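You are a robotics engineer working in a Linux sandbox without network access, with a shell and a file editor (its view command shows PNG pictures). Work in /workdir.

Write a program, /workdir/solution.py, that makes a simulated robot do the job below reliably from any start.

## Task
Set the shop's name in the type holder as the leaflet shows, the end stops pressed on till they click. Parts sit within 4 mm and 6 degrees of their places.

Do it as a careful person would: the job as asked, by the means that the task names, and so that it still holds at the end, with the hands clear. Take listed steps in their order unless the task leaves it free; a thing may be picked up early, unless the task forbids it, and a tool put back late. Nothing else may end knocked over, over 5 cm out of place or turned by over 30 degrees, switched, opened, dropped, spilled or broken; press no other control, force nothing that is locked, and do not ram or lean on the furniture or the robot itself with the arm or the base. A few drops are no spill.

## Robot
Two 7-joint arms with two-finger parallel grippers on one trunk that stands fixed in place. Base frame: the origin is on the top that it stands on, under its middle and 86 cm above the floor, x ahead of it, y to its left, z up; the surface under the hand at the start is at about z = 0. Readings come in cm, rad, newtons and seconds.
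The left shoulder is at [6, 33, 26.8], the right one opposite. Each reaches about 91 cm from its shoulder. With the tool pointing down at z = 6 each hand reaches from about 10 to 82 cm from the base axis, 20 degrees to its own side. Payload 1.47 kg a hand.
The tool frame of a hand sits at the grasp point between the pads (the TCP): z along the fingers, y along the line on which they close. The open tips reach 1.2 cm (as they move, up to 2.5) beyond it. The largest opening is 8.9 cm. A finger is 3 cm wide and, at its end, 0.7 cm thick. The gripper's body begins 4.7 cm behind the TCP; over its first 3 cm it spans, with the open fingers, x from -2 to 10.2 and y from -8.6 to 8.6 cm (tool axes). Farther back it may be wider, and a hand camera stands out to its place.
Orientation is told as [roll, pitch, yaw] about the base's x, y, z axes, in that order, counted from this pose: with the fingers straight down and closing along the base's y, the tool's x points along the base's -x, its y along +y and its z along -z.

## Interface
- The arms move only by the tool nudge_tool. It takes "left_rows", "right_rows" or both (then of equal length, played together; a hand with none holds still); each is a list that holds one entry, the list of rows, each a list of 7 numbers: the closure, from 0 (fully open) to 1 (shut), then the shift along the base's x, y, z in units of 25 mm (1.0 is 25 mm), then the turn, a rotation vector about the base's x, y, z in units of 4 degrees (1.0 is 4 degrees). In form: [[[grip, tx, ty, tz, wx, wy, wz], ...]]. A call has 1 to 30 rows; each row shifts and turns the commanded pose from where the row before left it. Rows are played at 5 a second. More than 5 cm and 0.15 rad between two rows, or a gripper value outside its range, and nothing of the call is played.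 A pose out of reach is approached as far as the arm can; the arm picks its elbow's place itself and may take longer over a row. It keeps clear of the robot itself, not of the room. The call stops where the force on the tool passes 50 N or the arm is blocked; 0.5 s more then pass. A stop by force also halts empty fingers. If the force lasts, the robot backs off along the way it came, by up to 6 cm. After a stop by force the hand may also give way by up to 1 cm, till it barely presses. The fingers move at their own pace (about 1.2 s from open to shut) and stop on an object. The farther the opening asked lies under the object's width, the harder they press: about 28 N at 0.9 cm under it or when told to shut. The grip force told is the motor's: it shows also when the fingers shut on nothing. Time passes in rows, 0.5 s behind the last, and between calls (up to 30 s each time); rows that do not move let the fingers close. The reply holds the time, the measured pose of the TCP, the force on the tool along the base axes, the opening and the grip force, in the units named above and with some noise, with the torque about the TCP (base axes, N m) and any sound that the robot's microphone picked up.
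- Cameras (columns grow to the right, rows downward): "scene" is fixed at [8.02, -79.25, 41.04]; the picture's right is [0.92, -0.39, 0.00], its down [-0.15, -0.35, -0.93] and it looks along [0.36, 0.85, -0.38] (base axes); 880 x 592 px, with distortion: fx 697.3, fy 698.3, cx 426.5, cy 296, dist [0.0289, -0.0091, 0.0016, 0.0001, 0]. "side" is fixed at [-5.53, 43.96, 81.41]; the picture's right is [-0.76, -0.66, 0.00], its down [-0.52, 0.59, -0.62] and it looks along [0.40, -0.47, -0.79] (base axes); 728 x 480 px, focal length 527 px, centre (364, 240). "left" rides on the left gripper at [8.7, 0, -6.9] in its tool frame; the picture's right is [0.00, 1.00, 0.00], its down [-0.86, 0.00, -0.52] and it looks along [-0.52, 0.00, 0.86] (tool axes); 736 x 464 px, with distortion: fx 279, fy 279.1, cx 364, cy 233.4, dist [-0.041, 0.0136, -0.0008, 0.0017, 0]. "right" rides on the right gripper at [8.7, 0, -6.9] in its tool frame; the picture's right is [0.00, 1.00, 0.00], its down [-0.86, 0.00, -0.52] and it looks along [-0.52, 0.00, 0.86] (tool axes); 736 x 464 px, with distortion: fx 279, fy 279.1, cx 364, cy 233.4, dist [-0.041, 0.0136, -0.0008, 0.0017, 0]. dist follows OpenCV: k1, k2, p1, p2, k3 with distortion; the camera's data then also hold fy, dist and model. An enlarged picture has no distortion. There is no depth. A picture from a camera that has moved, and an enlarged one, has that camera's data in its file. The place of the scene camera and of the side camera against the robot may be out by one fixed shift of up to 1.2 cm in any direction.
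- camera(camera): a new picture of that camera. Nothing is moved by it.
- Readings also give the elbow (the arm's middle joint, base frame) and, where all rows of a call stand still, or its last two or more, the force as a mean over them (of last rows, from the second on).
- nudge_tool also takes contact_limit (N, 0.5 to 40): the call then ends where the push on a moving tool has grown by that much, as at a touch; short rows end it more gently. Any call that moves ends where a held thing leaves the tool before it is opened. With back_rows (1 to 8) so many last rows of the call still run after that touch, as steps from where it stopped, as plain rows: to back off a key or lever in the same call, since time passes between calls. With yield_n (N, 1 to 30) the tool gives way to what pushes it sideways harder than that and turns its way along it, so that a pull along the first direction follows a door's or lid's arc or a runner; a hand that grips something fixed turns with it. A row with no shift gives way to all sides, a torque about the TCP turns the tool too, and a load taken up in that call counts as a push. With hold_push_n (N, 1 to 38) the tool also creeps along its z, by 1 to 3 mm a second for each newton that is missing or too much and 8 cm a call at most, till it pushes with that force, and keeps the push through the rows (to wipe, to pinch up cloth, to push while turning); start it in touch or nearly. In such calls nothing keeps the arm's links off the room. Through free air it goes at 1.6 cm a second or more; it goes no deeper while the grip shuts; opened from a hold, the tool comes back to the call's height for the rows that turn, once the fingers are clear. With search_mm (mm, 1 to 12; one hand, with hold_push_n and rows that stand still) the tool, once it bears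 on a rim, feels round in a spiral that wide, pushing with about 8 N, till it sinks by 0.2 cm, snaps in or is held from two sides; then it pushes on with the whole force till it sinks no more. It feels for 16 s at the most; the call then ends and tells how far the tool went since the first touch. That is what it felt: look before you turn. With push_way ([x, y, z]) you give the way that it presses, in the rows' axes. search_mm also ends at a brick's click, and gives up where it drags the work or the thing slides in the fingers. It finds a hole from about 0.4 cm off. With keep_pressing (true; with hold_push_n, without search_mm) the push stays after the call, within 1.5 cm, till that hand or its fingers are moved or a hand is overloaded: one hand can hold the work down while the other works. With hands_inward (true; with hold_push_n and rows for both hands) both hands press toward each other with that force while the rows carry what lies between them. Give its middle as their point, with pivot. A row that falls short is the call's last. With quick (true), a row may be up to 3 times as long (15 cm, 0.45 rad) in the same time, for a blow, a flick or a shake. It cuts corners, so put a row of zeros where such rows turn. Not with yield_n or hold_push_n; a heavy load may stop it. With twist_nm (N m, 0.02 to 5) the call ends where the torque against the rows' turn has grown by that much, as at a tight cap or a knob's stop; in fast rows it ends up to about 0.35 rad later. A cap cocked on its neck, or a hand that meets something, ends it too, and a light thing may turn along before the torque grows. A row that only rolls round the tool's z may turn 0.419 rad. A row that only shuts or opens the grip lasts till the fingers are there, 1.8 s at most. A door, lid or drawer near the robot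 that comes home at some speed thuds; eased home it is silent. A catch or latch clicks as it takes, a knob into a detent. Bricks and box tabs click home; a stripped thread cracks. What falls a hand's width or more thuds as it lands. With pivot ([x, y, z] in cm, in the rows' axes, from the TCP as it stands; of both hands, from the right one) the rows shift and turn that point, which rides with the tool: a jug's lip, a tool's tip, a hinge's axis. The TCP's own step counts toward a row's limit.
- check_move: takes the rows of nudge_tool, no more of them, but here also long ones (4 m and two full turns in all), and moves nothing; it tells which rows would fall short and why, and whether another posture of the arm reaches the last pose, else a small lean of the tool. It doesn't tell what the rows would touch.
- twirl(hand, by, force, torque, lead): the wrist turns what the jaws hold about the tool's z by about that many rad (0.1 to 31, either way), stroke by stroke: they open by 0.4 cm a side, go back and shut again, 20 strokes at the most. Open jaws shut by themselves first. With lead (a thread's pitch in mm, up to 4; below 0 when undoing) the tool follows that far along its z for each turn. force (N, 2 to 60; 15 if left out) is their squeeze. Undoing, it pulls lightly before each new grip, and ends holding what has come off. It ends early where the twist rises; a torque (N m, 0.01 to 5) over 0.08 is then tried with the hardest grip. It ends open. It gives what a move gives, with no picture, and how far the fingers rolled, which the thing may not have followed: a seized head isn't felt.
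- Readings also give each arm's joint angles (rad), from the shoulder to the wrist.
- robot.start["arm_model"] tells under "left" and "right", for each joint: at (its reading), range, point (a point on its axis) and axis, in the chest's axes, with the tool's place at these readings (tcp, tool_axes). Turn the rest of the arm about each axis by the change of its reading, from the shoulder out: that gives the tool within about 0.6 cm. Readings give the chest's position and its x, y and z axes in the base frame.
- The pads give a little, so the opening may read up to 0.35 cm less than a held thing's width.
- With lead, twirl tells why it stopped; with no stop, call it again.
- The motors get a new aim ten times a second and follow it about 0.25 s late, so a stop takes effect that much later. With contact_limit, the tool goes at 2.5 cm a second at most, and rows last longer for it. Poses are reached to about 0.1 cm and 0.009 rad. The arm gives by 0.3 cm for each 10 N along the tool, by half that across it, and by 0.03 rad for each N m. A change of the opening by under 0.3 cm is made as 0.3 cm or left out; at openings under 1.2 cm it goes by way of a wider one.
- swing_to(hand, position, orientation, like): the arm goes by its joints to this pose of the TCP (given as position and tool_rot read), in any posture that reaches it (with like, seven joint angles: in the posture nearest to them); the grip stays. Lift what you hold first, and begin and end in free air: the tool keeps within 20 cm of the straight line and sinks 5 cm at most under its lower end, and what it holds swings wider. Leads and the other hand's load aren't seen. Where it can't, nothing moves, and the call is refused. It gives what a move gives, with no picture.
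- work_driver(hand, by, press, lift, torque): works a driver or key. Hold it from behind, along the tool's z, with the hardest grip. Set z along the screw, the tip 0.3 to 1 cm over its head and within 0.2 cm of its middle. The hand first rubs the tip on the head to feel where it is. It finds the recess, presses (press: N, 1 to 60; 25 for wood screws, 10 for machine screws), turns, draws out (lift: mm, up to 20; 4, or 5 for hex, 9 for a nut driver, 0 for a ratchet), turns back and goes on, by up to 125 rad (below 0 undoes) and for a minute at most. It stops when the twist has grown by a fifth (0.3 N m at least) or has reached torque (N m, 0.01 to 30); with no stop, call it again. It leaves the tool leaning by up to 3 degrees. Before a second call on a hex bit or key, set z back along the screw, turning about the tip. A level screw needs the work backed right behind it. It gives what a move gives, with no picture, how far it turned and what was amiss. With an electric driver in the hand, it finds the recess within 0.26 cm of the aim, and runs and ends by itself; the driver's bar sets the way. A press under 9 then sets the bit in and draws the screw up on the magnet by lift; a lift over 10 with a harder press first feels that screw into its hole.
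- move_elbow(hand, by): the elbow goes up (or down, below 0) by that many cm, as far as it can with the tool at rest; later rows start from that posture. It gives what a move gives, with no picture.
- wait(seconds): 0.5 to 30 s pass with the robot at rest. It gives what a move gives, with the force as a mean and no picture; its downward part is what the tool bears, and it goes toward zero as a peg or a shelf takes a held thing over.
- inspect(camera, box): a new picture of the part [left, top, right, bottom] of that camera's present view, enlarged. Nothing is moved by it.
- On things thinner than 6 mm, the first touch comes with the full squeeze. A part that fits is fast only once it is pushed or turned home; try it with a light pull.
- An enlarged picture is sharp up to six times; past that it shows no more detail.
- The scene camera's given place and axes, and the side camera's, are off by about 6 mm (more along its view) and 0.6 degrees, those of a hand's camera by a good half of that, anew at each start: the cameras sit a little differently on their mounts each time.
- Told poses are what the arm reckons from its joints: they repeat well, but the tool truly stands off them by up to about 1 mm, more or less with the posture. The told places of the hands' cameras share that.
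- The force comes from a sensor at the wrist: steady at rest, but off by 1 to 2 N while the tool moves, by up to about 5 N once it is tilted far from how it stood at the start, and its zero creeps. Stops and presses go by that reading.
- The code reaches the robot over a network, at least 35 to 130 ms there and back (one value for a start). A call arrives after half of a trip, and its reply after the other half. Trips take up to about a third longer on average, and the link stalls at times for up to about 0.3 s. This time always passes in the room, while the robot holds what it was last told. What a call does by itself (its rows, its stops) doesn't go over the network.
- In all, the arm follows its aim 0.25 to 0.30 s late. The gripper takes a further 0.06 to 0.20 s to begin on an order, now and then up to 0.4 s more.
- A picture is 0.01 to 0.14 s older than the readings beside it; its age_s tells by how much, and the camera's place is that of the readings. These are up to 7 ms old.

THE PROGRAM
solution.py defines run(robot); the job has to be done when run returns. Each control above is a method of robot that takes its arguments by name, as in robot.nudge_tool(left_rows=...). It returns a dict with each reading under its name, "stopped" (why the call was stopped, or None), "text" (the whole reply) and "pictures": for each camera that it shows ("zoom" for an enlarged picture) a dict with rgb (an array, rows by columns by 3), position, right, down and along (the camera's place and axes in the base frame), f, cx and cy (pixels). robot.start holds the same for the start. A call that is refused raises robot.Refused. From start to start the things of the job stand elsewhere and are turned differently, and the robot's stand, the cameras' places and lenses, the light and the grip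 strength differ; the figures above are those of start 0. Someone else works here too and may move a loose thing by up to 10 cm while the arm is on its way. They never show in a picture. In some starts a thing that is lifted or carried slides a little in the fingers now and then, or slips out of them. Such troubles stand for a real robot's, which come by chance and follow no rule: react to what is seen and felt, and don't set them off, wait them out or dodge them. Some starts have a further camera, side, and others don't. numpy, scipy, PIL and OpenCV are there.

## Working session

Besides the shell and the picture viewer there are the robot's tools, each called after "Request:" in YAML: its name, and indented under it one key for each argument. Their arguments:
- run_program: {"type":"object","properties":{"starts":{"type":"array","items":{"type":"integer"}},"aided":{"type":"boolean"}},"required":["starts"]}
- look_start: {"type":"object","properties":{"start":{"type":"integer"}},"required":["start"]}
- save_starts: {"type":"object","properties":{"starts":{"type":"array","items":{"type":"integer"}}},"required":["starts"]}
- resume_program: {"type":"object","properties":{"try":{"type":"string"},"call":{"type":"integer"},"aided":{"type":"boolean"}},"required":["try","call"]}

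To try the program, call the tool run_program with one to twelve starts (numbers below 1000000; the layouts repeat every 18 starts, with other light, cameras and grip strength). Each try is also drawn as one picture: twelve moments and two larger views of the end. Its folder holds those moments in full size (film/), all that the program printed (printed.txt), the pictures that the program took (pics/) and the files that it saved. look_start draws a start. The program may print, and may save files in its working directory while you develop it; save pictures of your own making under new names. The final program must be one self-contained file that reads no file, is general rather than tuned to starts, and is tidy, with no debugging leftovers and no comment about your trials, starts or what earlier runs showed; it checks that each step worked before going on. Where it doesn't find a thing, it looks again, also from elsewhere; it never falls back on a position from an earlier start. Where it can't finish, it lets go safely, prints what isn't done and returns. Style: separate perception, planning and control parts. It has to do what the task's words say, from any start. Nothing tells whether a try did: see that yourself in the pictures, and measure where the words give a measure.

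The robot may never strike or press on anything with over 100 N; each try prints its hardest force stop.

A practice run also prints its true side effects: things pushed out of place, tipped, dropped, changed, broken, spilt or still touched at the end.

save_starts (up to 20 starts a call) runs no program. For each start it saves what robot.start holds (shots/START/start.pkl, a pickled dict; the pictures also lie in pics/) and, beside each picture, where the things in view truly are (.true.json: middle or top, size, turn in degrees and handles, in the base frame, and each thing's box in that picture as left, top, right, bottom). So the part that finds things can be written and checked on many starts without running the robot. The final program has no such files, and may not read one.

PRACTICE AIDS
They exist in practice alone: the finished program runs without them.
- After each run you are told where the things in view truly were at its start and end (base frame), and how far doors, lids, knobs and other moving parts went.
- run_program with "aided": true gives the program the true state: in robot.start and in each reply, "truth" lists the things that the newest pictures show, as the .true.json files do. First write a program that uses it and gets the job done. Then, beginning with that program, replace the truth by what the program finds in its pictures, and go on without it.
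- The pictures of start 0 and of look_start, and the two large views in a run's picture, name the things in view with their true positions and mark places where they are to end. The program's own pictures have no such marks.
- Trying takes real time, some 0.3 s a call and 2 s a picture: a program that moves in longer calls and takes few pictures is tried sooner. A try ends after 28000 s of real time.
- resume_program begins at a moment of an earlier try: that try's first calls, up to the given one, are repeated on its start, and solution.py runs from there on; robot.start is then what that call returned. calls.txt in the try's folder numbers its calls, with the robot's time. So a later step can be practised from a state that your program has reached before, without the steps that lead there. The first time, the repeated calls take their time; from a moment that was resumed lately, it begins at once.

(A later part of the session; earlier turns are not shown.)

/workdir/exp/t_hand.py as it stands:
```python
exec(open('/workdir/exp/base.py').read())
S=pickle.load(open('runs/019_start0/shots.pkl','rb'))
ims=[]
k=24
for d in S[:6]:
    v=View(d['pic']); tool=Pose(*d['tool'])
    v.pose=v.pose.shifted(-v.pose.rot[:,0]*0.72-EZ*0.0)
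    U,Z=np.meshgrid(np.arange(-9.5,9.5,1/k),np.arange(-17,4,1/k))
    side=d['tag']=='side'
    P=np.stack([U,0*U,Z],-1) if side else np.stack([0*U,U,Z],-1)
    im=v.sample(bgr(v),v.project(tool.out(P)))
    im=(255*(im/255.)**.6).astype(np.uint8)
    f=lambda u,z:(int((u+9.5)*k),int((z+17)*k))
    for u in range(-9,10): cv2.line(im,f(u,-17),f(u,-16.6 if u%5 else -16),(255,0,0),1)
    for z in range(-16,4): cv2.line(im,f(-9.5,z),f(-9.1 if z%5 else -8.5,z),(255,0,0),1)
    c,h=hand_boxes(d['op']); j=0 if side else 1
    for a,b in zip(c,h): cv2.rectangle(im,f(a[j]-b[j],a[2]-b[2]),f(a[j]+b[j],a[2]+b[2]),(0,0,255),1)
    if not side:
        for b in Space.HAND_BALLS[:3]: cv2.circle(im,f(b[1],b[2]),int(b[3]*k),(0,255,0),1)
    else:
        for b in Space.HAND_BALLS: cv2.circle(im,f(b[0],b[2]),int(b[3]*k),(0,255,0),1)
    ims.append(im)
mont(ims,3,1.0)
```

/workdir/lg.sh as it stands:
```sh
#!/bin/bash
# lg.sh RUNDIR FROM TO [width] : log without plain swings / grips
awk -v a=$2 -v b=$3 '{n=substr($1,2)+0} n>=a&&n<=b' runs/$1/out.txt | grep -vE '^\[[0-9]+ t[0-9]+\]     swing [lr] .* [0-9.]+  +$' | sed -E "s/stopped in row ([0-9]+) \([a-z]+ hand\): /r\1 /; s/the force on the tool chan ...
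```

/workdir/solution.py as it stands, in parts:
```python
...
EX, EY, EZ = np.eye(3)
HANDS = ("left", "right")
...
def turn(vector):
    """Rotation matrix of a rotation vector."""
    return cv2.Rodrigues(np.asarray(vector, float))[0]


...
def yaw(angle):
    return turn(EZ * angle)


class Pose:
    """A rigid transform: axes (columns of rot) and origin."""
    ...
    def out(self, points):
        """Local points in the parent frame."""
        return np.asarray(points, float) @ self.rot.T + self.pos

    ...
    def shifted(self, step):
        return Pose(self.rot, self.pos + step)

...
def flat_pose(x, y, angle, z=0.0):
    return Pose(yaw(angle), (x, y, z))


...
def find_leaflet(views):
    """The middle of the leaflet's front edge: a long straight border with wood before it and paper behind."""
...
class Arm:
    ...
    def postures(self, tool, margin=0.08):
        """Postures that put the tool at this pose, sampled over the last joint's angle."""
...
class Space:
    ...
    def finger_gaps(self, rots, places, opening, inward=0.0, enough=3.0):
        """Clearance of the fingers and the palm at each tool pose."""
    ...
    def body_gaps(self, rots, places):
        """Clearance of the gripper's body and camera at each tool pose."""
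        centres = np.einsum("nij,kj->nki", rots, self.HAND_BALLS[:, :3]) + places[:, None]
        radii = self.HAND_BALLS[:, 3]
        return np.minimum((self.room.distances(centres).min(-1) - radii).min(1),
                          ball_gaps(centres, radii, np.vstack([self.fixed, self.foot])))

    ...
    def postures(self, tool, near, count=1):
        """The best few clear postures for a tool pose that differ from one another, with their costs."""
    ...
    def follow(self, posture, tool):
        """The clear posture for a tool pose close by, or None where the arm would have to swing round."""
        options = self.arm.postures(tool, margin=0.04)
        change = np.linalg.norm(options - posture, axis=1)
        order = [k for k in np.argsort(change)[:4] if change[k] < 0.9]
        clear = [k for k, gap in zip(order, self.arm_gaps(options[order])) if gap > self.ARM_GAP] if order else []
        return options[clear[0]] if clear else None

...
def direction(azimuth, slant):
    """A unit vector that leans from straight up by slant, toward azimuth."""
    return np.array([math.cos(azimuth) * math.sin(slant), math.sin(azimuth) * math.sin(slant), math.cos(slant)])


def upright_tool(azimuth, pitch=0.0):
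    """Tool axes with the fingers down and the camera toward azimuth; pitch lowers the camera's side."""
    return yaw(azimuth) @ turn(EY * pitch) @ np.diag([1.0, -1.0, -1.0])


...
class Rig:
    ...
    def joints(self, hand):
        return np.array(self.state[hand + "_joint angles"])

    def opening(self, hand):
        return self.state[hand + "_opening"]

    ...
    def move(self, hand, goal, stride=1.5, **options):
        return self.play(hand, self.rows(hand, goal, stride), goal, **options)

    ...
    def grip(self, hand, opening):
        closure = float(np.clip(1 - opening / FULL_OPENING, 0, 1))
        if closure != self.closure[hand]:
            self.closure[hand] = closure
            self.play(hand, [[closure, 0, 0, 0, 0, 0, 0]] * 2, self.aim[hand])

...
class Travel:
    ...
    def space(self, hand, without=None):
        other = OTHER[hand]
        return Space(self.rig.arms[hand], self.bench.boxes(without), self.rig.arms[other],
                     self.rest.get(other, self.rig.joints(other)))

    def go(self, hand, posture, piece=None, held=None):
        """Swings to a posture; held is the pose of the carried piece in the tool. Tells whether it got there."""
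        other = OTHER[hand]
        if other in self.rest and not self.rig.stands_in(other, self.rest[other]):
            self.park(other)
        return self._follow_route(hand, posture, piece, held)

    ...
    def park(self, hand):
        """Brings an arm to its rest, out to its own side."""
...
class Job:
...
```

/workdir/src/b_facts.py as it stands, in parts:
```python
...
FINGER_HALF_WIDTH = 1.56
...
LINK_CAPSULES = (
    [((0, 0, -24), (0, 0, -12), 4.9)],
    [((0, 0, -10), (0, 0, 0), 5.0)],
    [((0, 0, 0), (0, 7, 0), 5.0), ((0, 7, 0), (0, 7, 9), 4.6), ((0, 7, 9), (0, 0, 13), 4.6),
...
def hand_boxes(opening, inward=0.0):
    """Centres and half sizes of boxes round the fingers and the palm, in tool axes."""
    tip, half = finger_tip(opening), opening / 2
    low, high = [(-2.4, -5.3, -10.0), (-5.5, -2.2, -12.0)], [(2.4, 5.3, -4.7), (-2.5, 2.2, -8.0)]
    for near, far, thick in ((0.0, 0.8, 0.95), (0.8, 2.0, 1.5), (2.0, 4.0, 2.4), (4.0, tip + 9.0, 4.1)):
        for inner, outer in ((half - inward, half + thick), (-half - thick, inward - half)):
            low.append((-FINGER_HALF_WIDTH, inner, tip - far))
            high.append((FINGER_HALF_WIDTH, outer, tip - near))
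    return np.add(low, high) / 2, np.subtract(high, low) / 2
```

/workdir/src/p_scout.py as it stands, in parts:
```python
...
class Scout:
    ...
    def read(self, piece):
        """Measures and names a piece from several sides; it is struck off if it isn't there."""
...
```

View /workdir/v/a.png

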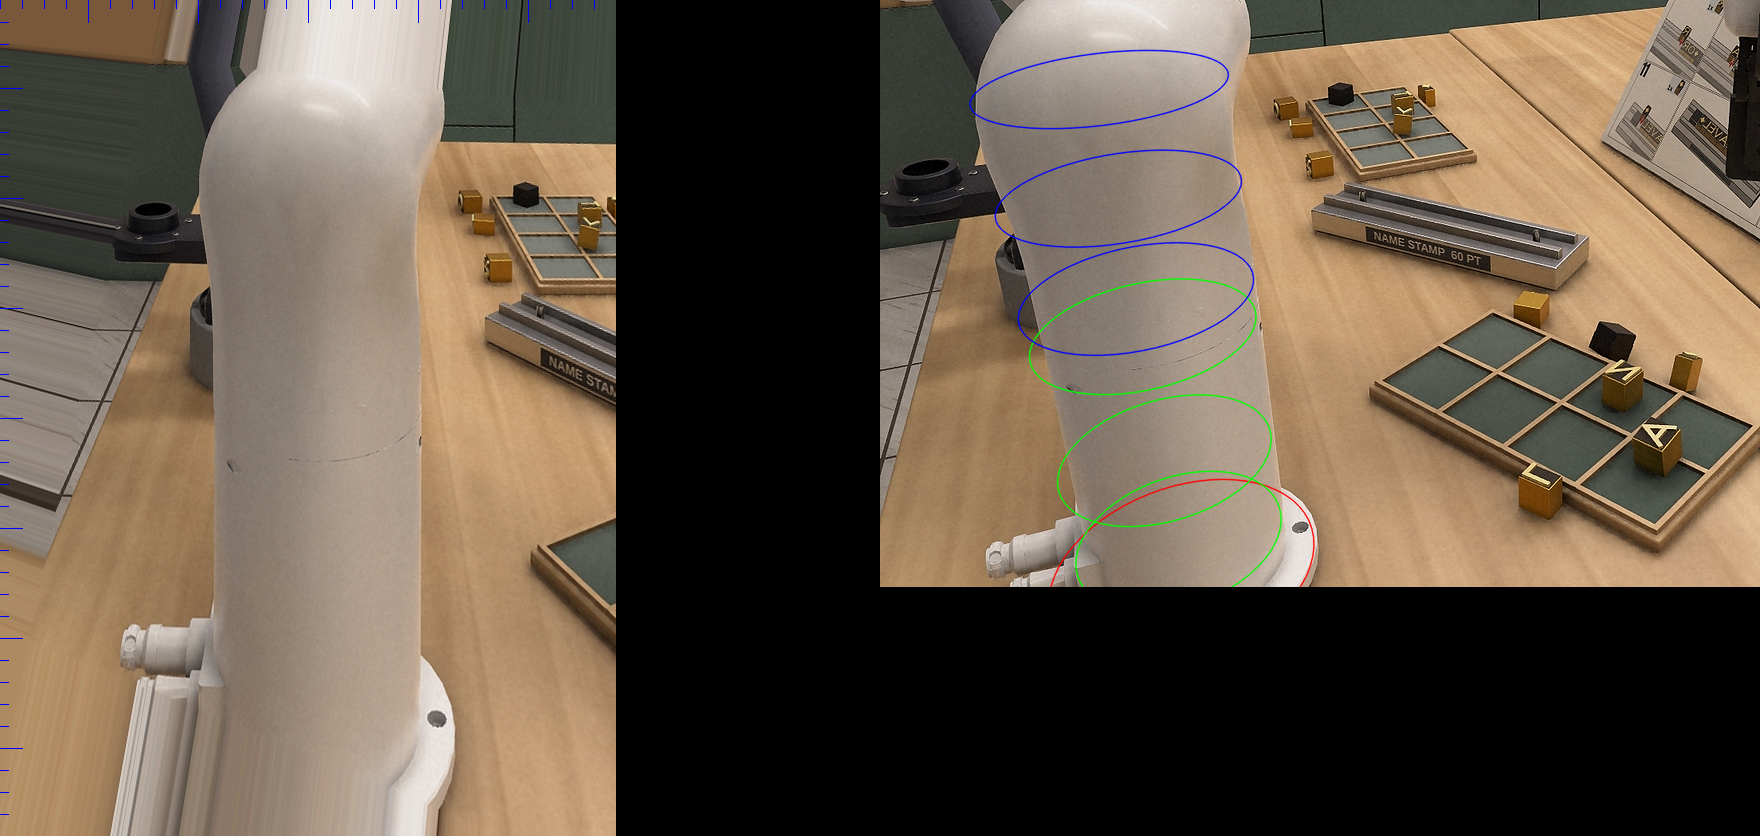

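```bash
cd /workdir && cat exp/t_sw3.py; cat exp/t_plan.py; grep -c "" runs/018_start*/out.txt; grep -hE "Setback" runs/018_start*/out.txt | sed -E 's/^\[[0-9]+ t[0-9]+\] //' | sort | uniq -c | sort -rn
```

```text
exec(open('/workdir/exp/base.py').read())
import re
np.set_printoptions(precision=1,suppress=True,linewidth=200)
st=pickle.load(open('shots/0/start.pkl','rb'))
arms={h:Arm(st['arm_model'][h],np.array(st['chest position'])) for h in HANDS}
rows=[]
for f in sorted(glob.glob('runs/01[68]_*/out.txt')):
    last=None; pend=[]
    for l in open(f):
        m=re.search(r'(swing|nudge) ([lr]) .*op ([\d.]+) ([\d.]+)',l)
        if m:
            hand={'l':'left','r':'right'}[m[2]]; op=float(m[3]); load=float(m[4])>5 and op>.8
            if pend and not load:
                q,a,n=pend[-1]
                rows.append(dict(f=f[5:15],n=n,hand=hand,q=q,a=a,op=op,prev=last,next=m[1]))
            pend=[]; last=m[1]
        elif 'swing refused' in l:
            q,a=[np.array(x.split(),float) for x in re.findall(r'\[([-\d. ]+)\]',l)[-2:]]; pend.append((q,a,l.split()[0]))
def feats(hand,q,op):
    arm=arms[hand]; L=arm.ball_links; rad=arm.balls[:,3]; C=arm.ball_centres(q)[0]; F={}
    D=np.linalg.norm(C[:,None]-C,axis=2)-rad[:,None]-rad
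    cam=(L==7)&(rad<3); body=(L==7)&(rad>3); t=arm.tool(q); c,h=hand_boxes(op)
    for i in range(3):
        for n,m in (('4',L==4),('5',L==5),('6',L==6),('body',body),('cam',cam)):
            if (i,n)!=(2,'4'): F[i,n]=D[L==i][:,m].min()
        g=box_distance(t.into(C[L==i])[:,None]-c,h)-rad[L==i][:,None]
        F[i,'palm']=g[:,0].min(); F[i,'back']=g[:,1].min(); F[i,'fing']=g[:,2:].min()
    return F
if __name__=='__main__':
  seen=set()
  for r in rows:
    if r['prev']!='swing' or r['next']!='nudge': continue
    FA,FQ=feats(r['hand'],r['a'],r['op']),feats(r['hand'],r['q'],r['op'])
    ks=sorted(FQ,key=FQ.get)[:3]
    print(r['f'][-1],r['n'],r['hand'][0],'op%.1f'%r['op'],' '.join('%d%s %.1f>%.1f'%(*k,FA[k],FQ[k]) for k in ks))
exec(open('exp/base.py').read())
import os
def make_bench(s):
    fn=f'/workdir/v/bench{s}.pkl'
    st=pickle.load(open(f'/workdir/shots/{s}/start.pkl','rb'))
    arms={h:Arm(st['arm_model'][h],np.array(st['chest position'])) for h in HANDS}
    if not os.path.exists(fn):
        D=views_of(s); b=truth_bench(truth_of(D),[arms[h].shoulder for h in HANDS]); P=[]
        for t,V,bl in piece_sets(s):
            c=np.array(t['centre']); dark=t['name']=='end stop'
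            S=[x for x in (Sight(v,c,dark,bl) for v in V) if x.hull is not None]
            r=Reading(S,c,dark); p=b.settled(r.name,r.pose.shifted(-.15*EZ)); P.append((r.name,p.rot,p.pos))
        pickle.dump((P,[(p.rot,p.pos) for p in(b.leaflet,b.holder,*b.trays)]),open(fn,'wb'))
    P,F=pickle.load(open(fn,'rb')); b=Bench([arms[h].shoulder for h in HANDS]); b.surveyed=True
    b.leaflet,b.holder,*b.trays=[Pose(*f) for f in F]
    for n,r,c in P:
        p=Piece(c,n==STOP); p.name=n; p.pose=Pose(r,c); p.sure=True; b.pieces.append(p)
    b.bare_spots=np.array([(x,y) for x in range(12,50,2) for y in range(-54,55,2)],float)
    return b,arms
def simulate(b,arms,verbose=True):
    rest={}
    for h in HANDS:
        rest[h]=Space(arms[h],b.boxes(),arms[OTHER[h]],np.zeros(7)).postures(Pose(upright_tool(math.pi),(33,52*SIDE[h],24)),np.array([1.2,-.3,-.6,2.2,-.2,1.2,0]))[0][0]
    def planners(p): return [Planner(h,Space(arms[h],b.boxes(p),arms[OTHER[h]],rest[OTHER[h]]),rest[h],b,p) for h in sorted(HANDS,key=lambda h:-SIDE[h]*p.pose.pos[1])]
    n=0; fails=0; worst=0
    while b.open_slots():
        slot=b.open_slots()[0]; t0=time.time()
        p=max((p for p in b.loose() if p.name==slot.name),key=lambda p:(p.moves,p.pose.rot[2,2])); P=planners(p)
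        m=best_move(P,slot)
        if m is None or p.moves>4:
            print('   FAIL',p.name,p.pose.pos,p.pose.rot[2]); fails+=1; p.slot=slot; p.pose=slot.pose(b.holder); continue
        a,c=p.pose@m.grasp.pose,m.target@m.grasp.pose
        sp=P[0].space if P[0].hand==m.hand else P[1].space
        r=sp.route(m.pick_posture,m.put_posture,2.1,(m.grasp.pose.inv(),p.half)); r0=sp.route(rest[m.hand],m.pick_posture,8.89)
        if verbose or r is None or r0 is None or m.grasp.cost>7: print('  %-8s %-5s %s up%s -> %s ax%d op%.1f cost %.1f tilt %2.0f/%2.0f legs %s %s %.1fs'%(p.name,m.hand,p.pose.pos.round(0),p.pose.rot[2].round(1),'slot' if m.slot else (m.target.pos.round(0),m.target.rot[2].round(0)),m.grasp.axis,m.grasp.opening,m.grasp.cost,np.degrees(np.arccos(min(1,-a.rot[2,2]))),np.degrees(np.arccos(min(1,-c.rot[2,2]))),r0 and len(r0),r and len(r),time.time()-t0),m.target.into(c.out(EZ*2.49)).round(2) if m.slot else '')
        p.pose=m.target if m.slot else fallen_flat(p.name,m.target); p.slot=m.slot; p.moves+=1; n+=1
    return n,fails
if __name__=='__main__':
  for s in eval(sys.argv[1]):
    b,arms=make_bench(s); t0=time.time(); print(s,simulate(b,arms,len(sys.argv)>2),round(time.time()-t0),flush=True)
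runs/018_start2/out.txt:1242
runs/018_start3/out.txt:1123
runs/018_start4/out.txt:1027
runs/018_start5/out.txt:687
runs/018_start6/out.txt:1025
runs/018_start7/out.txt:717
      5 Setback: the fingers didn't get round the R.
      5 Setback: no way was found to the V.
      5 Setback: no way was found to the A.
      4 Setback: the fingers didn't get round the end stop.
      4 Setback: the fingers didn't get round the V.
      4 Setback: the diamond slipped out on the way.
      4 Setback: no way was found to the end stop.
      4 Setback: no way was found to the L.
      3 Setback: the fingers didn't get round the diamond.
      2 Setback: the fingers didn't get round the E.
      2 Setback: the fingers didn't get round the A.
      2 Setback: the E slipped out on the way.
      2 Setback: no way was found to the diamond.
      2 Setback: math domain error.
      1 Setback: the end stop stands a quarter turn from how it looked.
      1 Setback: the diamond slipped out.
      1 Setback: the V slipped out.
      1 Setback: the R slipped out on the way.
      1 Setback: the R didn't go into the channel.
      1 Setback: the O slipped out on the way.
      1 Setback: the L slipped out.
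      1 Setback: the E slipped out.
      1 Setback: the E doesn't show in its place.
      1 Setback: the E didn't go into the channel.
      1 Setback: no way was found to the O.
```

```bash
cd /workdir && python3 - <<'P'
import re
s=open('src/b_facts.py').read()
s=s.replace('''    [((0, 0, -24), (0, 0, -12), 4.9)],
''','''    [((0, 0, height - 26.8), (0, 0, height - 26.8), 6.4 - 0.11 * height) for height in (1, 4.5, 8, 11.5, 15)],
''')
s=s.replace('''    for near, far, thick in ((0.0, 0.8, 0.95), (0.8, 2.0, 1.5), (2.0, 4.0, 2.4), (4.0, tip + 9.0, 4.1)):
        for inner, outer in ((half - inward, half + thick), (-half - thick, inward - half)):
            low.append((-FINGER_HALF_WIDTH, inner, tip - far))
            high.append((FINGER_HALF_WIDTH, outer, tip - near))
''','''    knuckle = 5.15 - opening ** 2 / 80
    for near, far, thick, wide in ((0.0, 0.8, 0.95, FINGER_HALF_WIDTH), (0.8, 2.0, 1.5, FINGER_HALF_WIDTH),
                                   (2.0, 4.2, 2.0, FINGER_HALF_WIDTH), (4.2, tip + 5.0, 3.6, FINGER_HALF_WIDTH),
                                   (5.7, tip + 8.5, knuckle, 0.7)):
        for inner, outer in ((half - inward, half + thick), (-half - thick, inward - half)):
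            low.append((-wide, inner, tip - far))
            high.append((wide, outer, tip - near))
''')
open('src/b_facts.py','w').write(s)
P
sed -i 's/-EZ\*0.0)/+EZ*0.55)/' exp/t_hand.py; python3 exp/t_hand.py; python3 exp/t_sw3.py | cut -c1-110
```

```text
2 [134 r op8.9 0fing 5.2>-0.2 1fing 5.0>0.2 1palm 5.8>1.5
2 [142 r op8.9 0fing 1.7>0.4 1fing 1.8>0.9 1palm 2.5>1.7
2 [146 r op8.9 0fing 2.3>0.8 1fing 2.4>1.1 1palm 3.7>2.4
2 [203 r op8.9 0fing 2.4>1.2 1fing 3.5>2.5 0palm 4.9>3.1
2 [229 r op8.9 0fing 1.2>0.1 1fing 1.6>0.8 1palm 3.0>2.1
2 [259 r op8.9 0fing 2.1>1.5 1fing 3.7>2.9 2cam 4.0>3.2
2 [264 r op8.9 0fing 1.9>1.3 1fing 3.5>2.7 2cam 4.1>3.3
2 [273 r op8.9 0fing 5.4>1.4 1fing 8.1>4.1 1cam 6.9>4.7
2 [501 r op2.7 1back 5.4>1.2 0back 6.2>2.3 2back 6.9>2.8
2 [551 r op8.9 1back 4.5>1.1 0fing 6.4>1.4 1palm 7.2>2.7
2 [820 r op8.9 0fing 2.6>-0.5 1fing 4.8>2.5 0palm 5.7>2.6
2 [833 r op8.9 0fing 2.2>1.0 1fing 4.2>3.4 0palm 5.0>3.9
2 [840 r op8.9 1back 3.8>0.8 0back 4.6>1.2 16 4.0>2.4
2 [853 r op8.9 1back 1.7>0.8 0back 2.2>1.2 16 3.1>2.4
2 [858 r op8.9 1back 1.9>0.8 0back 2.3>1.2 16 3.2>2.4
2 [865 r op8.9 0fing 4.6>1.5 0palm 8.3>5.5 1fing 8.2>5.5
2 [877 r op8.9 0fing 3.1>1.9 1fing 6.6>5.5 0palm 7.3>6.1
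2 [881 r op8.9 0fing 2.8>1.3 1fing 4.8>3.5 1cam 5.3>3.9
2 [983 l op8.9 0fing 3.3>0.9 1fing 3.6>3.0 1palm 5.2>3.4
3 [266 l op8.9 1back 5.2>1.1 0back 6.3>2.0 2back 6.9>2.9
3 [270 l op8.9 1back 1.6>1.1 0back 2.3>2.0 2back 3.5>2.9
3 [418 r op8.9 1fing 3.6>2.2 0fing 3.5>2.2 16 4.7>4.1
3 [426 r op8.9 1fing 2.1>1.5 0fing 2.3>1.7 1palm 4.2>3.5
3 [430 r op8.9 1fing 2.3>1.0 0fing 2.4>1.3 1palm 4.4>3.1
3 [436 r op8.9 0fing 1.8>0.1 0palm 3.7>2.7 1fing 5.4>2.9
3 [445 r op8.9 0fing 2.1>0.6 1fing 3.5>1.8 1palm 4.8>3.5
3 [449 r op8.9 0fing 2.4>1.1 1fing 3.4>2.0 0palm 5.6>4.3
3 [456 r op8.9 0fing 3.9>-1.7 1fing 4.3>1.0 0palm 6.2>1.3
3 [462 r op8.9 0fing 2.3>1.0 1fing 3.2>2.4 0palm 5.2>3.8
3 [466 r op8.9 0fing 1.7>0.4 1fing 3.8>2.6 0palm 4.9>3.5
3 [473 r op8.9 0fing 6.4>2.1 1fing 6.1>2.1 26 3.2>2.4
6 [328 l op2.7 0fing 3.8>1.1 1back 3.9>2.2 0back 4.4>3.1
6 [338 l op2.7 0fing 3.0>1.7 1back 4.1>2.9 1palm 4.9>4.1
6 [350 l op2.7 0fing 6.4>1.1 1cam 5.9>2.1 0cam 7.1>3.8
6 [365 l op2.7 0fing 3.4>2.4 1cam 3.1>2.7 0cam 4.5>4.3
6 [373 l op2.7 0fing 3.0>2.5 1back 3.8>3.3 0back 4.5>4.3
6 [388 l op2.7 0fing 3.1>1.7 1back 3.6>2.8 0back 4.4>3.7
6 [410 l op8.8 1back 2.2>0.9 0fing 3.1>1.6 0back 2.8>1.7
6 [428 l op8.8 1back 1.9>0.9 0fing 2.7>1.6 0back 2.6>1.7
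6 [454 l op8.9 0fing 3.1>0.8 1back 2.9>1.6 0back 3.6>2.6
6 [471 l op8.9 0fing 2.7>0.8 1back 2.8>1.6 0back 3.5>2.6
6 [479 l op8.9 0fing 5.2>2.4 1cam 7.2>4.2 1fing 6.7>5.8
6 [485 l op8.9 0fing 2.6>2.0 1cam 3.7>2.6 0cam 5.3>4.3
6 [490 l op8.9 0fing 2.4>1.5 1cam 1.9>1.8 0cam 3.5>3.6
6 [498 l op8.9 0fing 4.5>2.3 1back 3.9>2.9 0back 4.4>3.9
6 [669 r op8.9 1back 4.3>0.9 0back 4.8>1.6 1body 5.5>2.8
6 [671 r op8.9 1back 1.6>0.9 0back 2.1>1.6 1body 3.5>2.8
6 [683 r op8.9 1back 1.5>0.9 0back 1.9>1.6 1body 3.3>2.8
6 [706 r op8.9 1back 2.4>1.3 0back 2.8>2.0 0fing 4.2>2.8
6 [729 r op8.9 1back 4.4>0.8 0back 5.0>1.5 1body 5.7>2.7
7 [309 r op2.7 0cam 4.2>1.9 1cam 4.7>2.3 26 4.5>3.8
7 [353 r op8.9 1cam 5.5>2.0 0cam 5.1>2.0 26 3.9>3.2
```

View /workdir/v/a.png

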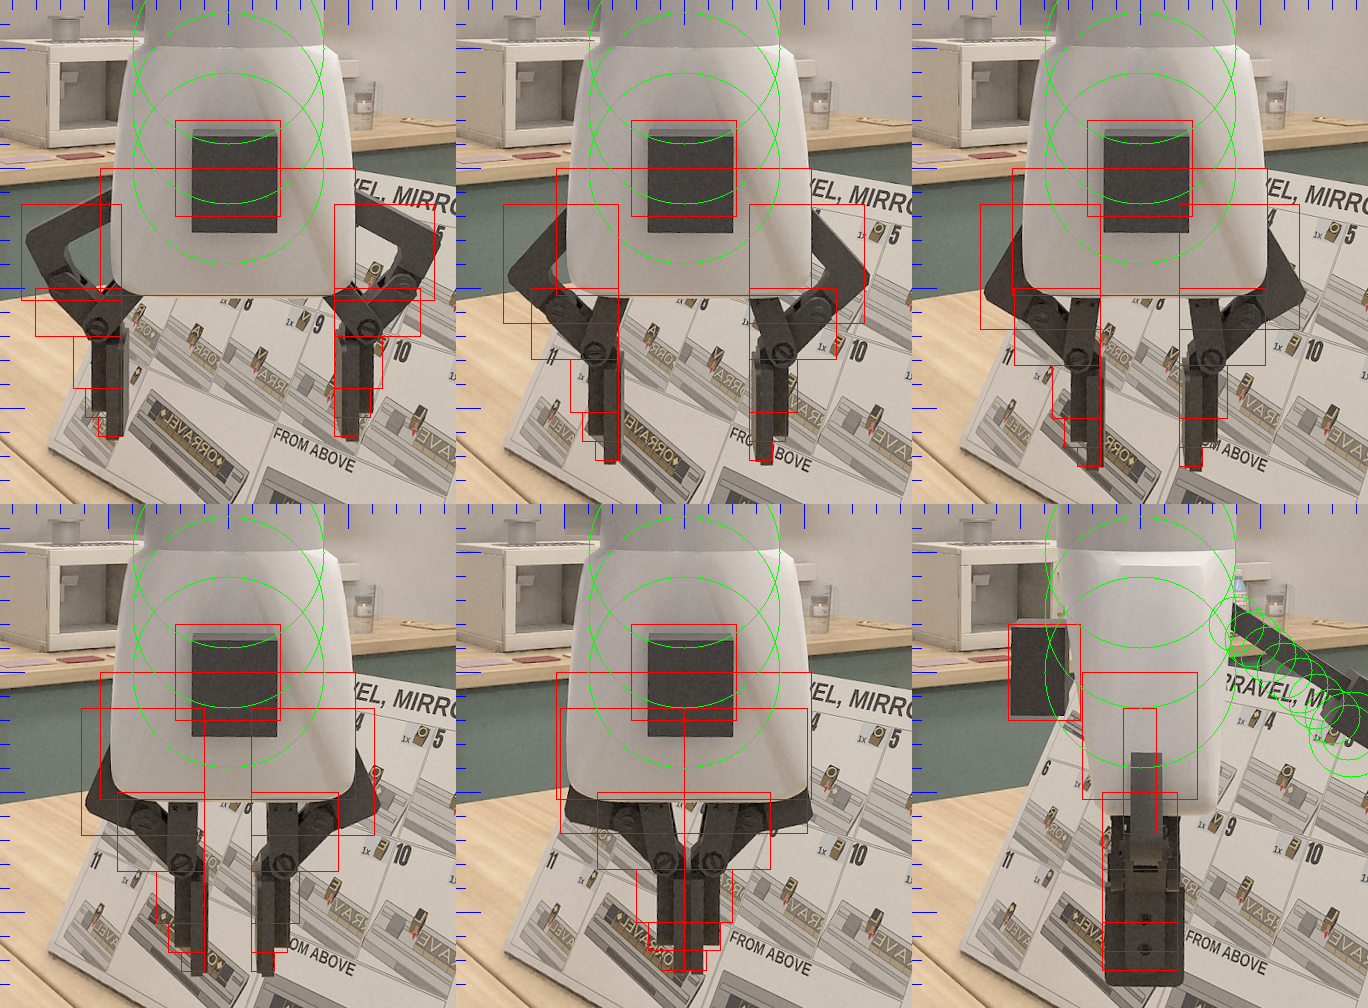

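```bash
cd /workdir && ls runs/018_start6 | sed -E 's/_[0-9]+//' | sort | uniq -c; sed -n '325,332p' runs/018_start6/calls.txt | cut -c1-300; ./lg.sh 018_start6 320 380 150 | head -70; cat exp/e10.py | head -40; cat exp/lib.py | head -60
```

```text
      1 calls.txt
      1 film
      1 film.png
     42 fit.jpg
     18 held.pkl
     32 job.pkl
      1 out.txt
      1 pics
      1 printed.txt
     12 set.jpg
      1 solution.py
325 614.2 s swing_to
326 615.5 s swing_to
327 616.6 s swing_to
328 617.6 s swing_to
329 619.1 s nudge_tool
330 620.5 s nudge_tool
331 621.4 s nudge_tool
332 622.5 s nudge_tool
[320] nudge r [27.68 -5.82 5.8 ] F [0.3 0.1 0.8] op 2.64 0.0 
[321] nudge r [27.68 -5.78 11.37] F [0.4 0.5 1. ] op 2.64 0.1 
[322] shows A True 0.89 | a e [-0. 0.04 -0.14] yaw 21.0 tilt 0
[322] MOVE V left [16.07 33.46 0.92] up [-1. 0. 0.] -> stage [30. 48. 0.93] ax1 op3.3 cost 1.4 tilt 23/23 cpu 30
[325] swing refused [ 1.72 0.47 -1.79 2.76 -2.8 -0.89 2.36] [ 1.35 0.37 -1.76 2.56 -2.29 -0.46 2.52]
[326] swing refused [ 1.72 0.47 -1.79 2.76 -2.8 -0.89 2.36] [ 1.52 0.48 -1.79 2.67 -2.47 -0.7 2.35]
[327] swing refused [ 1.72 0.47 -1.79 2.76 -2.8 -0.89 2.36] [ 1.6 0.53 -1.8 2.73 -2.57 -0.83 2.28]
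[328] swing refused [ 1.72 0.47 -1.79 2.76 -2.8 -0.89 2.36] [ 1.66 0.56 -1.81 2.76 -2.63 -0.88 2.24]
[329] nudge l {cl: 8} [17.04 33.3 8.37] F [ 0.5 0.5 -0.5] op 2.72 0.1 
[329] swing refused [ 1.72 0.47 -1.79 2.76 -2.8 -0.89 2.36] [ 1.66 0.57 -1.8 2.77 -2.66 -0.9 2.22]
[330] nudge l {cl: 8} [17.06 33.29 8.37] F [ 0.5 0.4 -0.5] op 2.72 0.1 
[331] nudge l {cl: 8} [17.06 33.29 8.37] F [ 0.7 0.4 -0.3] op 2.72 0.0 
[332] nudge l {cl: 8} [17.06 33.29 8.37] F [ 0.6 0.5 -0.5] op 2.72 0.1 
[333] nudge l {cl: 8} [17.06 33.29 8.37] F [ 0.5 0.4 -0.3] op 2.72 0.1 
[333] swing refused [ 1.72 0.47 -1.79 2.76 -2.8 -0.89 2.36] [ 1.66 0.57 -1.8 2.77 -2.66 -0.9 2.22]
[334] nudge l {cl: 8} [17.06 33.29 8.37] F [ 0.6 0.5 -0.1] op 2.72 0.1 
[335] nudge l {cl: 8} [17.06 33.29 8.37] F [ 0.3 0.2 -0.4] op 2.72 0.0 
[335] swing refused [ 1.72 0.47 -1.79 2.76 -2.8 -0.89 2.36] [ 1.66 0.57 -1.8 2.77 -2.66 -0.9 2.22]
[336] nudge l {cl: 8} [17.06 33.29 8.37] F [ 0.4 0.3 -0.5] op 2.72 0.0 
[336] swing refused [ 1.72 0.47 -1.79 2.76 -2.8 -0.89 2.36] [ 1.66 0.57 -1.8 2.77 -2.66 -0.9 2.22]
[337] nudge l {cl: 8} [17.06 33.29 8.37] F [ 0.5 0.5 -0.3] op 2.72 0.1 
[338] swing refused [ 1.72 0.47 -1.79 2.76 -2.8 -0.89 2.36] [ 1.69 0.53 -1.77 2.69 -2.74 -0.98 2.11]
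[338] swing refused [ 1.7 0.5 -1.78 2.73 -2.77 -0.94 2.23] [ 1.69 0.53 -1.77 2.69 -2.74 -0.98 2.11]
[339] nudge l {cl: 8} [17.47 32.65 10.31] F [ 0.5 0.2 -0.5] op 2.72 0.0 
[340] nudge l {cl: 8} [17.47 32.65 10.31] F [ 0.3 0.3 -0.4] op 2.72 0.1 
[340] swing refused [ 1.7 0.5 -1.78 2.73 -2.77 -0.94 2.23] [ 1.67 0.53 -1.75 2.69 -2.74 -0.99 2.11]
[341] nudge l {cl: 8} [17.47 32.65 10.31] F [ 0.6 0.1 -0.8] op 2.72 0.1 
[341] swing refused [ 1.7 0.5 -1.78 2.73 -2.77 -0.94 2.23] [ 1.67 0.53 -1.75 2.69 -2.74 -0.99 2.11]
[342] nudge l {cl: 8} [17.47 32.65 10.31] F [ 0.5 0.2 -0.5] op 2.72 0.1 
[343] swing refused [ 1.72 0.47 -1.79 2.76 -2.8 -0.89 2.36] [ 1.72 0.55 -1.84 2.73 -2.62 -0.98 2.35]
[343] swing refused [ 1.72 0.51 -1.81 2.74 -2.71 -0.93 2.35] [ 1.72 0.55 -1.84 2.73 -2.62 -0.98 2.35]
[344] swing refused [ 1.72 0.51 -1.81 2.74 -2.71 -0.93 2.35] [ 1.7 0.6 -1.83 2.75 -2.61 -0.99 2.26]
[346] nudge l {cl: 8} [16.76 32.09 9.21] F [ 0.5 -0.1 -0.4] op 2.72 0.1 
[346] Setback: no way was found to the V.
[346] MOVE V left [16.07 33.46 0.92] up [-1. 0. 0.] -> stage [30. 48. 0.93] ax1 op3.3 cost 2.7 tilt 45/45 cpu 34
[347] swing refused [ 2.18 0.76 -1.86 2.84 0.43 1.46 2.48] [ 1.72 0.49 -2.36 2.99 -1.05 -0.36 2.35]
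[348] swing refused [ 2.18 0.76 -1.86 2.84 0.43 1.46 2.48] [ 1.92 0.67 -2.05 2.92 -0.21 0.54 2.34]
[349] swing refused [ 2.18 0.76 -1.86 2.84 0.43 1.46 2.48] [ 2.07 0.7 -1.97 2.88 0.08 1. 2.44]
[350] swing refused [ 2.18 0.76 -1.86 2.84 0.43 1.46 2.48] [ 2.13 0.75 -1.91 2.86 0.27 1.23 2.45]
[351] nudge l {cl: 8} [17.48 35.43 8.97] F [ 0.8 0.4 -0.1] op 2.72 0.0 
[351] swing refused [ 2.18 0.76 -1.86 2.84 0.43 1.46 2.48] [ 2.19 0.73 -1.9 2.85 0.35 1.38 2.49]
[351] swing refused [ 2.19 0.75 -1.88 2.84 0.39 1.42 2.48] [ 2.19 0.73 -1.9 2.85 0.35 1.38 2.49]
[352] nudge l {cl: 8} [17.49 35.42 8.97] F [ 1. 0.2 -0.1] op 2.72 0.0 
[353] nudge l {cl: 8} [17.49 35.42 8.97] F [ 0.8 0.5 -0.1] op 2.72 0.1 
[353] swing refused [ 2.19 0.75 -1.88 2.84 0.39 1.42 2.48] [ 2.19 0.73 -1.9 2.85 0.35 1.38 2.49]
[354] nudge l {cl: 8} [17.49 35.42 8.97] F [ 0.8 0.3 -0.1] op 2.72 0.0 
[354] swing refused [ 2.19 0.75 -1.88 2.84 0.39 1.42 2.48] [ 2.19 0.73 -1.9 2.85 0.35 1.38 2.49]
[355] nudge l {cl: 8} [17.49 35.42 8.97] F [ 0.8 0.3 -0.3] op 2.72 0.1 
[355] swing refused [ 2.23 0.75 -1.82 2.89 0.37 1.3 2.33] [ 2.19 0.73 -1.9 2.85 0.35 1.38 2.49]
[356] nudge l {cl: 8} [17.49 35.42 8.97] F [ 0.7 0.4 -0.1] op 2.72 0.1 
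[357] nudge l {cl: 8} [17.49 35.42 8.97] F [ 0.7 0.5 -0.1] op 2.72 0.1 
[358] nudge l {cl: 8} [17.49 35.42 8.97] F [ 0.8 0.4 -0.1] op 2.72 0.2 
[359] nudge l {cl: 8} [17.49 35.42 8.97] F [0.8 0.3 0.1] op 2.72 0.0 
[359] swing refused [ 2.23 0.75 -1.82 2.89 0.37 1.3 2.33] [ 2.19 0.73 -1.9 2.85 0.35 1.38 2.49]
[360] nudge l {cl: 8} [17.49 35.42 8.97] F [0.9 0.3 0. ] op 2.72 0.0 
[361] nudge l {cl: 8} [17.49 35.42 8.97] F [0.8 0.5 0. ] op 2.72 0.1 
[361] swing refused [ 2.23 0.75 -1.82 2.89 0.37 1.3 2.33] [ 2.19 0.73 -1.9 2.85 0.35 1.38 2.49]
[362] nudge l {cl: 8} [17.49 35.42 8.97] F [ 0.7 0.3 -0.2] op 2.72 0.1 
[362] swing refused [ 2.23 0.75 -1.82 2.89 0.37 1.3 2.33] [ 2.19 0.73 -1.9 2.85 0.35 1.38 2.49]
[363] nudge l {cl: 8} [17.49 35.42 8.97] F [ 0.9 0.3 -0.1] op 2.72 0.0 
[364] swing refused [ 2.18 0.76 -1.86 2.84 0.43 1.46 2.48] [ 2.21 0.79 -1.89 2.8 0.55 1.45 2.57]
[365] swing refused [ 2.18 0.76 -1.86 2.84 0.43 1.46 2.48] [ 2.17 0.84 -1.84 2.81 0.53 1.48 2.48]
[365] swing refused [ 2.18 0.8 -1.85 2.82 0.48 1.47 2.48] [ 2.17 0.84 -1.84 2.81 0.53 1.48 2.48]
[366] nudge l {cl: 8} [17.41 32.32 8.66] F [0.4 0.2 0. ] op 2.72 0.1 
[367] nudge l {cl: 8} [17.43 32.31 8.66] F [0.2 0.1 0. ] op 2.72 0.1 
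[367] swing refused [ 2.18 0.76 -1.86 2.84 0.43 1.46 2.48] [ 2.17 0.84 -1.84 2.82 0.52 1.49 2.47]
[368] nudge l {cl: 8} [17.42 32.31 8.66] F [ 0.3 0.3 -0.4] op 2.72 0.1 
[368] swing refused [ 2.18 0.76 -1.86 2.84 0.43 1.46 2.48] [ 2.17 0.84 -1.84 2.82 0.52 1.49 2.47]
[369] nudge l {cl: 8} [17.42 32.31 8.66] F [0.5 0.1 0.1] op 2.72 0.0 
[369] Setback: no way was found to the V.

def run(robot):
    job=Job(robot); rig,travel=job.rig,job.travel
    job.bench.leaflet=find_leaflet(list(rig.first_views.values()))
    for h in HANDS: travel.park(h)
    cam=View(robot.start['pictures']['scene']); out=[]
    def shot(tag,point,radius):
        px=cam.project(point); r=radius*cam.scale(point)
        pic=robot.inspect(camera='scene',box=[int(v) for v in (max(px[0]-r,0),max(px[1]-r,0),min(px[0]+r,cam.width),min(px[1]+r,cam.height))])['pictures']['zoom']
        t=rig.tool('right'); out.append(dict(tag=tag,pic=pic,tool=(t.rot,t.pos),op=rig.opening('right'),q=rig.joints('right')))
    P=np.array([34.,-40,24]); d=P-cam.pose.pos; az=math.atan2(d[1],d[0])
    travel.reach('right',Pose(upright_tool(az),P))
    for op in (8.89,5.5,3.3,2.0,0):
        rig.grip('right',op); shot('face',P+7*EZ,13)
    rig.grip('right',3.3)
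    travel.reach('right',Pose(upright_tool(az-math.pi/2),P)); shot('side',P+8*EZ,14)
    shot('foot',np.array([6,-33,13.]),17)
    pickle.dump(out,open('shots.pkl','wb'))
import numpy as np, cv2, pickle, time
from scipy.spatial.transform import Rotation as Rot
R0=np.diag([-1.,1,-1])
def RZ(d): return Rot.from_euler('z',d,degrees=True).as_matrix()
def RY(d): return Rot.from_euler('y',d,degrees=True).as_matrix()
def RX(d): return Rot.from_euler('x',d,degrees=True).as_matrix()
class B:
    def __init__(s,robot):
        s.r=robot; s.st=robot.start; s.g={h:0. for h in('left','right')}; s.log=[]
    def pose(s,h):
        return np.array(s.st[h+'_position']), Rot.from_euler('xyz',s.st[h+'_tool_rot']).as_matrix()@R0
    def brief(s,h,tag=''):
        r=s.st
        print(tag,'t',r['t'],h,r[h+'_position'],r[h+'_tool_rot'],'F',r[h+'_wrist_force'],'T',r[h+'_wrist_torque'],'open',r[h+'_opening'],r[h+'_gripper_force'],'q',r[h+'_joint angles'],'STOP' ,r['stopped'],{k:v for k,v in r.items() if not k.startswith(('left','right','chest')) and k not in('t','text','stopped','pictures','truth')})
    def rows(s,h,p,R,step=2.5):
        p0,Rc=s.pose(h)
        d=np.array(p)-p0; w=Rot.from_matrix(R@Rc.T).as_rotvec()
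        n=min(30,int(max(np.linalg.norm(d)/step,np.linalg.norm(w)/0.12))+1)
        return [[s.g[h],*(d/n/2.5),*(np.degrees(w)/n/4)] for _ in range(n)]
    def move(s,h,p,R=None,step=2.5,**k):
        if R is None: R=s.pose(h)[1]
        s.st=s.r.nudge_tool(**{h+'_rows':[s.rows(h,p,R,step)]},**k); s.brief(h,'move')
        return s.st
    def swing(s,h,p,R,**k):
        s.st=s.r.swing_to(hand=h,position=[float(x) for x in p],orientation=Rot.from_matrix(R@R0.T).as_euler('xyz').tolist(),**k); s.brief(h,'swing')
    def grip(s,h,opening,n=1):
        s.g[h]=float(np.clip(1-opening/8.89,0,1))
        s.st=s.r.nudge_tool(**{h+'_rows':[[[s.g[h],0,0,0,0,0,0]]*n]}); s.brief(h,'grip')
    def keep(s,r,k,cam,tag):
        p=dict(r['pictures'][k]); p['cam']=cam; p['tag']=tag; p['state']={a:b for a,b in s.st.items() if a not in('pictures','text','arm_model')}
        s.log.append(p); return p
    def cam(s,c,tag=''):
        return s.keep(s.r.camera(camera=c),c,c,tag)
    def zoom(s,c,box,tag=''):
        return s.keep(s.r.inspect(camera=c,box=[int(x) for x in box]),'zoom',c,tag)
    def zoomat(s,h,P,z,tag='',cam=None):
        p,R=s.pose(h); c=p+R@np.array([8.7,0,-6.9]); v=R.T@(np.array(P)-c)
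        x=v[1]; y=v@np.array([-.855,0,-.519]); d=v@np.array([-.519,0,.855])
        u,w=364+279*x/d,233+279*y/d; a,b=368/z,232/z
        u=np.clip(u,a,736-a); w=np.clip(w,b,464-b)
        return s.zoom(h,[u-a,w-b,u+a,w+b],tag)
    def save(s,name='log.pkl'):
        pickle.dump(s.log,open(name,'wb'))
LOG=[]
_print=print
def print(*a,**k):
    with open('out.txt','a') as f: _print(*a,**k,file=f)
def calib(b,h):
    V=[];O=[]
    b.grip(h,8.89)
    for box in ([131,255,315,371],[413,255,597,371]):
        V.append(View(b.zoom(h,box,'f'))); O.append(b.st[h+'_opening'])
    b.grip(h,3.0); V.append(View(b.zoom(h,[272,250,456,366],'f'))); O.append(b.st[h+'_opening'])
    E,sh=fit_mount_error(V,O); print('calib',E.pos,sh); return E
def truetool(p): return View(p).pose@CAMERA_MOUNT.inv()
def short(b,h,H,tag):
    r=b.st; p,R=b.pose(h)
    print(tag,'pos_h',H.into(p).round(3),'rot',np.round(r[h+'_tool_rot'],3),'F_h',(H.rot.T@r[h+'_wrist_force']).round(1),'T',(H.rot.T@r[h+'_wrist_torque']).round(2),'open',r[h+'_opening'],r['stopped'],{k:v for k,v in r.items() if not k.startswith(('left','right','chest')) and k not in('t','text','stopped','pictures','truth')})
def step(b,h,d,n=1,still=0,**k):
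    rows=[[b.g[h],*(np.array(d)/n/2.5),0,0,0]]*n+[[b.g[h],0,0,0,0,0,0]]*still
```

```bash
cd /workdir && cat > exp/e11.py <<'P'

def run(robot):
    job=Job(robot); rig,travel,bench=job.rig,job.travel,job.bench
    bench.leaflet=find_leaflet(list(rig.first_views.values()))
    for h in HANDS: travel.park(h)
    bench.holder=flat_pose(30,-20,0)
    rnd=np.random.default_rng(1); out=[]; h='left'; foot=np.array([6,33.,0])
    while len(out)<90:
        az=rnd.uniform(0.0,1.3); w=direction(az,math.pi/2); op=rnd.choice([2.1,3.3,3.3])
        rot=turn(np.cross(EZ,yaw(rnd.uniform(-1.2,1.2))@w)*rnd.uniform(0,0.9))@upright_tool(rnd.uniform(0,6.28))
        tool=Pose(rot,foot+21*w+EZ*(rnd.choice([1.6,2.0,7.])+2.4*-rot[2,2]))
        sp=travel.space(h)
        if sp.finger_gaps(rot[None],tool.pos[None],op)[0]<0.6 or sp.body_gaps(rot[None],tool.pos[None])[0]<1: continue
        o=sp.postures(tool.shifted(-7*w),rig.joints(h),1)
        if not o: continue
        q=sp.follow(o[0][0],tool.shifted(-3.5*w))
        q=None if q is None else sp.follow(q,tool.shifted(3*EZ))
        if q is None: continue
        rig.grip(h,op)
        try:
            if not travel.go(h,q): continue
        except Setback: continue
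        rig.move(h,tool,1.0)
        s=rig.move(h,tool.shifted(-14*w),0.5,contact_limit=5)
        t=rig.tool(h); out.append(dict(q=rig.joints(h),op=rig.opening(h),tool=(t.rot,t.pos),goal=(tool.rot,tool.pos-14*w),stopped=s,text=rig.state['text'][:0]+' | '.join(l for l in rig.state['text'].split('\n') if not l.startswith(('t:','left','right','chest')))))
        rig.move(h,tool.shifted(5*EZ),1.0)
        pickle.dump(out,open('stalls.pkl','wb'))
P
(cat src/[a-y]_*.py; echo "import pickle"; cat exp/e11.py) > solution.py
```

```text
(no output)
```

Request:
run_program:
  starts: [7]

```text
start 7: the program ran to its end; ended at 1296 s after 486 calls; force stops 0; side effects: none; picture: runs/020_start7/film.png
truly, at the start (base frame, cm): type holder middle [33.7, -17.3, 1.7], turned -172.0 degrees; diamond type middle [35.6, 14.2, 1.2], turned 156.0 degrees; letter l type middle [32.4, -48.0, 2.4], turned -48.0 degrees; letter e type middle [29.3, 17.3, 2.3], turned -108.0 degrees; letter v type middle [38.3, 5.7, 0.9], turned -179.0 degrees; letter a type middle [23.1, -40.9, 1.1], turned -97.0 degrees; letter r type middle [21.2, 0.8, 1.1], turned 71.0 degrees; letter r type middle [36.1, -45.8, 2.2], turned 164.0 degrees; letter o type middle [32.7, 1.4, 2.2], turned -175.0 degrees; diamond type middle [35.2, -31.2, 2.4], turned 137.0 degrees; end stop middle [23.1, 16.0, 2.2], turned 54.0 degrees; end stop middle [31.0, -32.0, 2.2], turned -6.0 degrees; letter t type middle [31.4, 12.4, 2.2], turned -84.0 degrees; letter n type middle [34.3, -41.5, 2.2], turned -83.0 degrees; type tray middle [28.9, 9.4, 0.7], turned -84.0 degrees; type board middle [31.2, -39.2, 0.7], turned -83.0 degrees
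truly, at the end (base frame, cm): type holder middle [33.7, -17.3, 1.7], turned -172.0 degrees; diamond type middle [35.6, 14.2, 1.2], turned 156.0 degrees; letter l type middle [32.4, -48.0, 2.4], turned -48.0 degrees; letter e type middle [29.3, 17.3, 2.3], turned -108.0 degrees; letter v type middle [38.3, 5.7, 0.9], turned -179.0 degrees; letter a type middle [23.1, -40.9, 1.1], turned -97.0 degrees; letter r type middle [21.2, 0.8, 1.1], turned 71.0 degrees; letter r type middle [36.1, -45.8, 2.2], turned 164.0 degrees; letter o type middle [32.7, 1.4, 2.2], turned -175.0 degrees; diamond type middle [35.2, -31.2, 2.4], turned 137.0 degrees; end stop middle [23.1, 16.0, 2.2], turned 54.0 degrees; end stop middle [31.0, -32.0, 2.2], turned -6.0 degrees; letter t type middle [31.4, 12.4, 2.2], turned -84.0 degrees; letter n type middle [34.3, -41.5, 2.2], turned -83.0 degrees; type tray middle [28.9, 9.4, 0.7], turned -84.0 degrees; type board middle [31.2, -39.2, 0.7], turned -83.0 degrees
```

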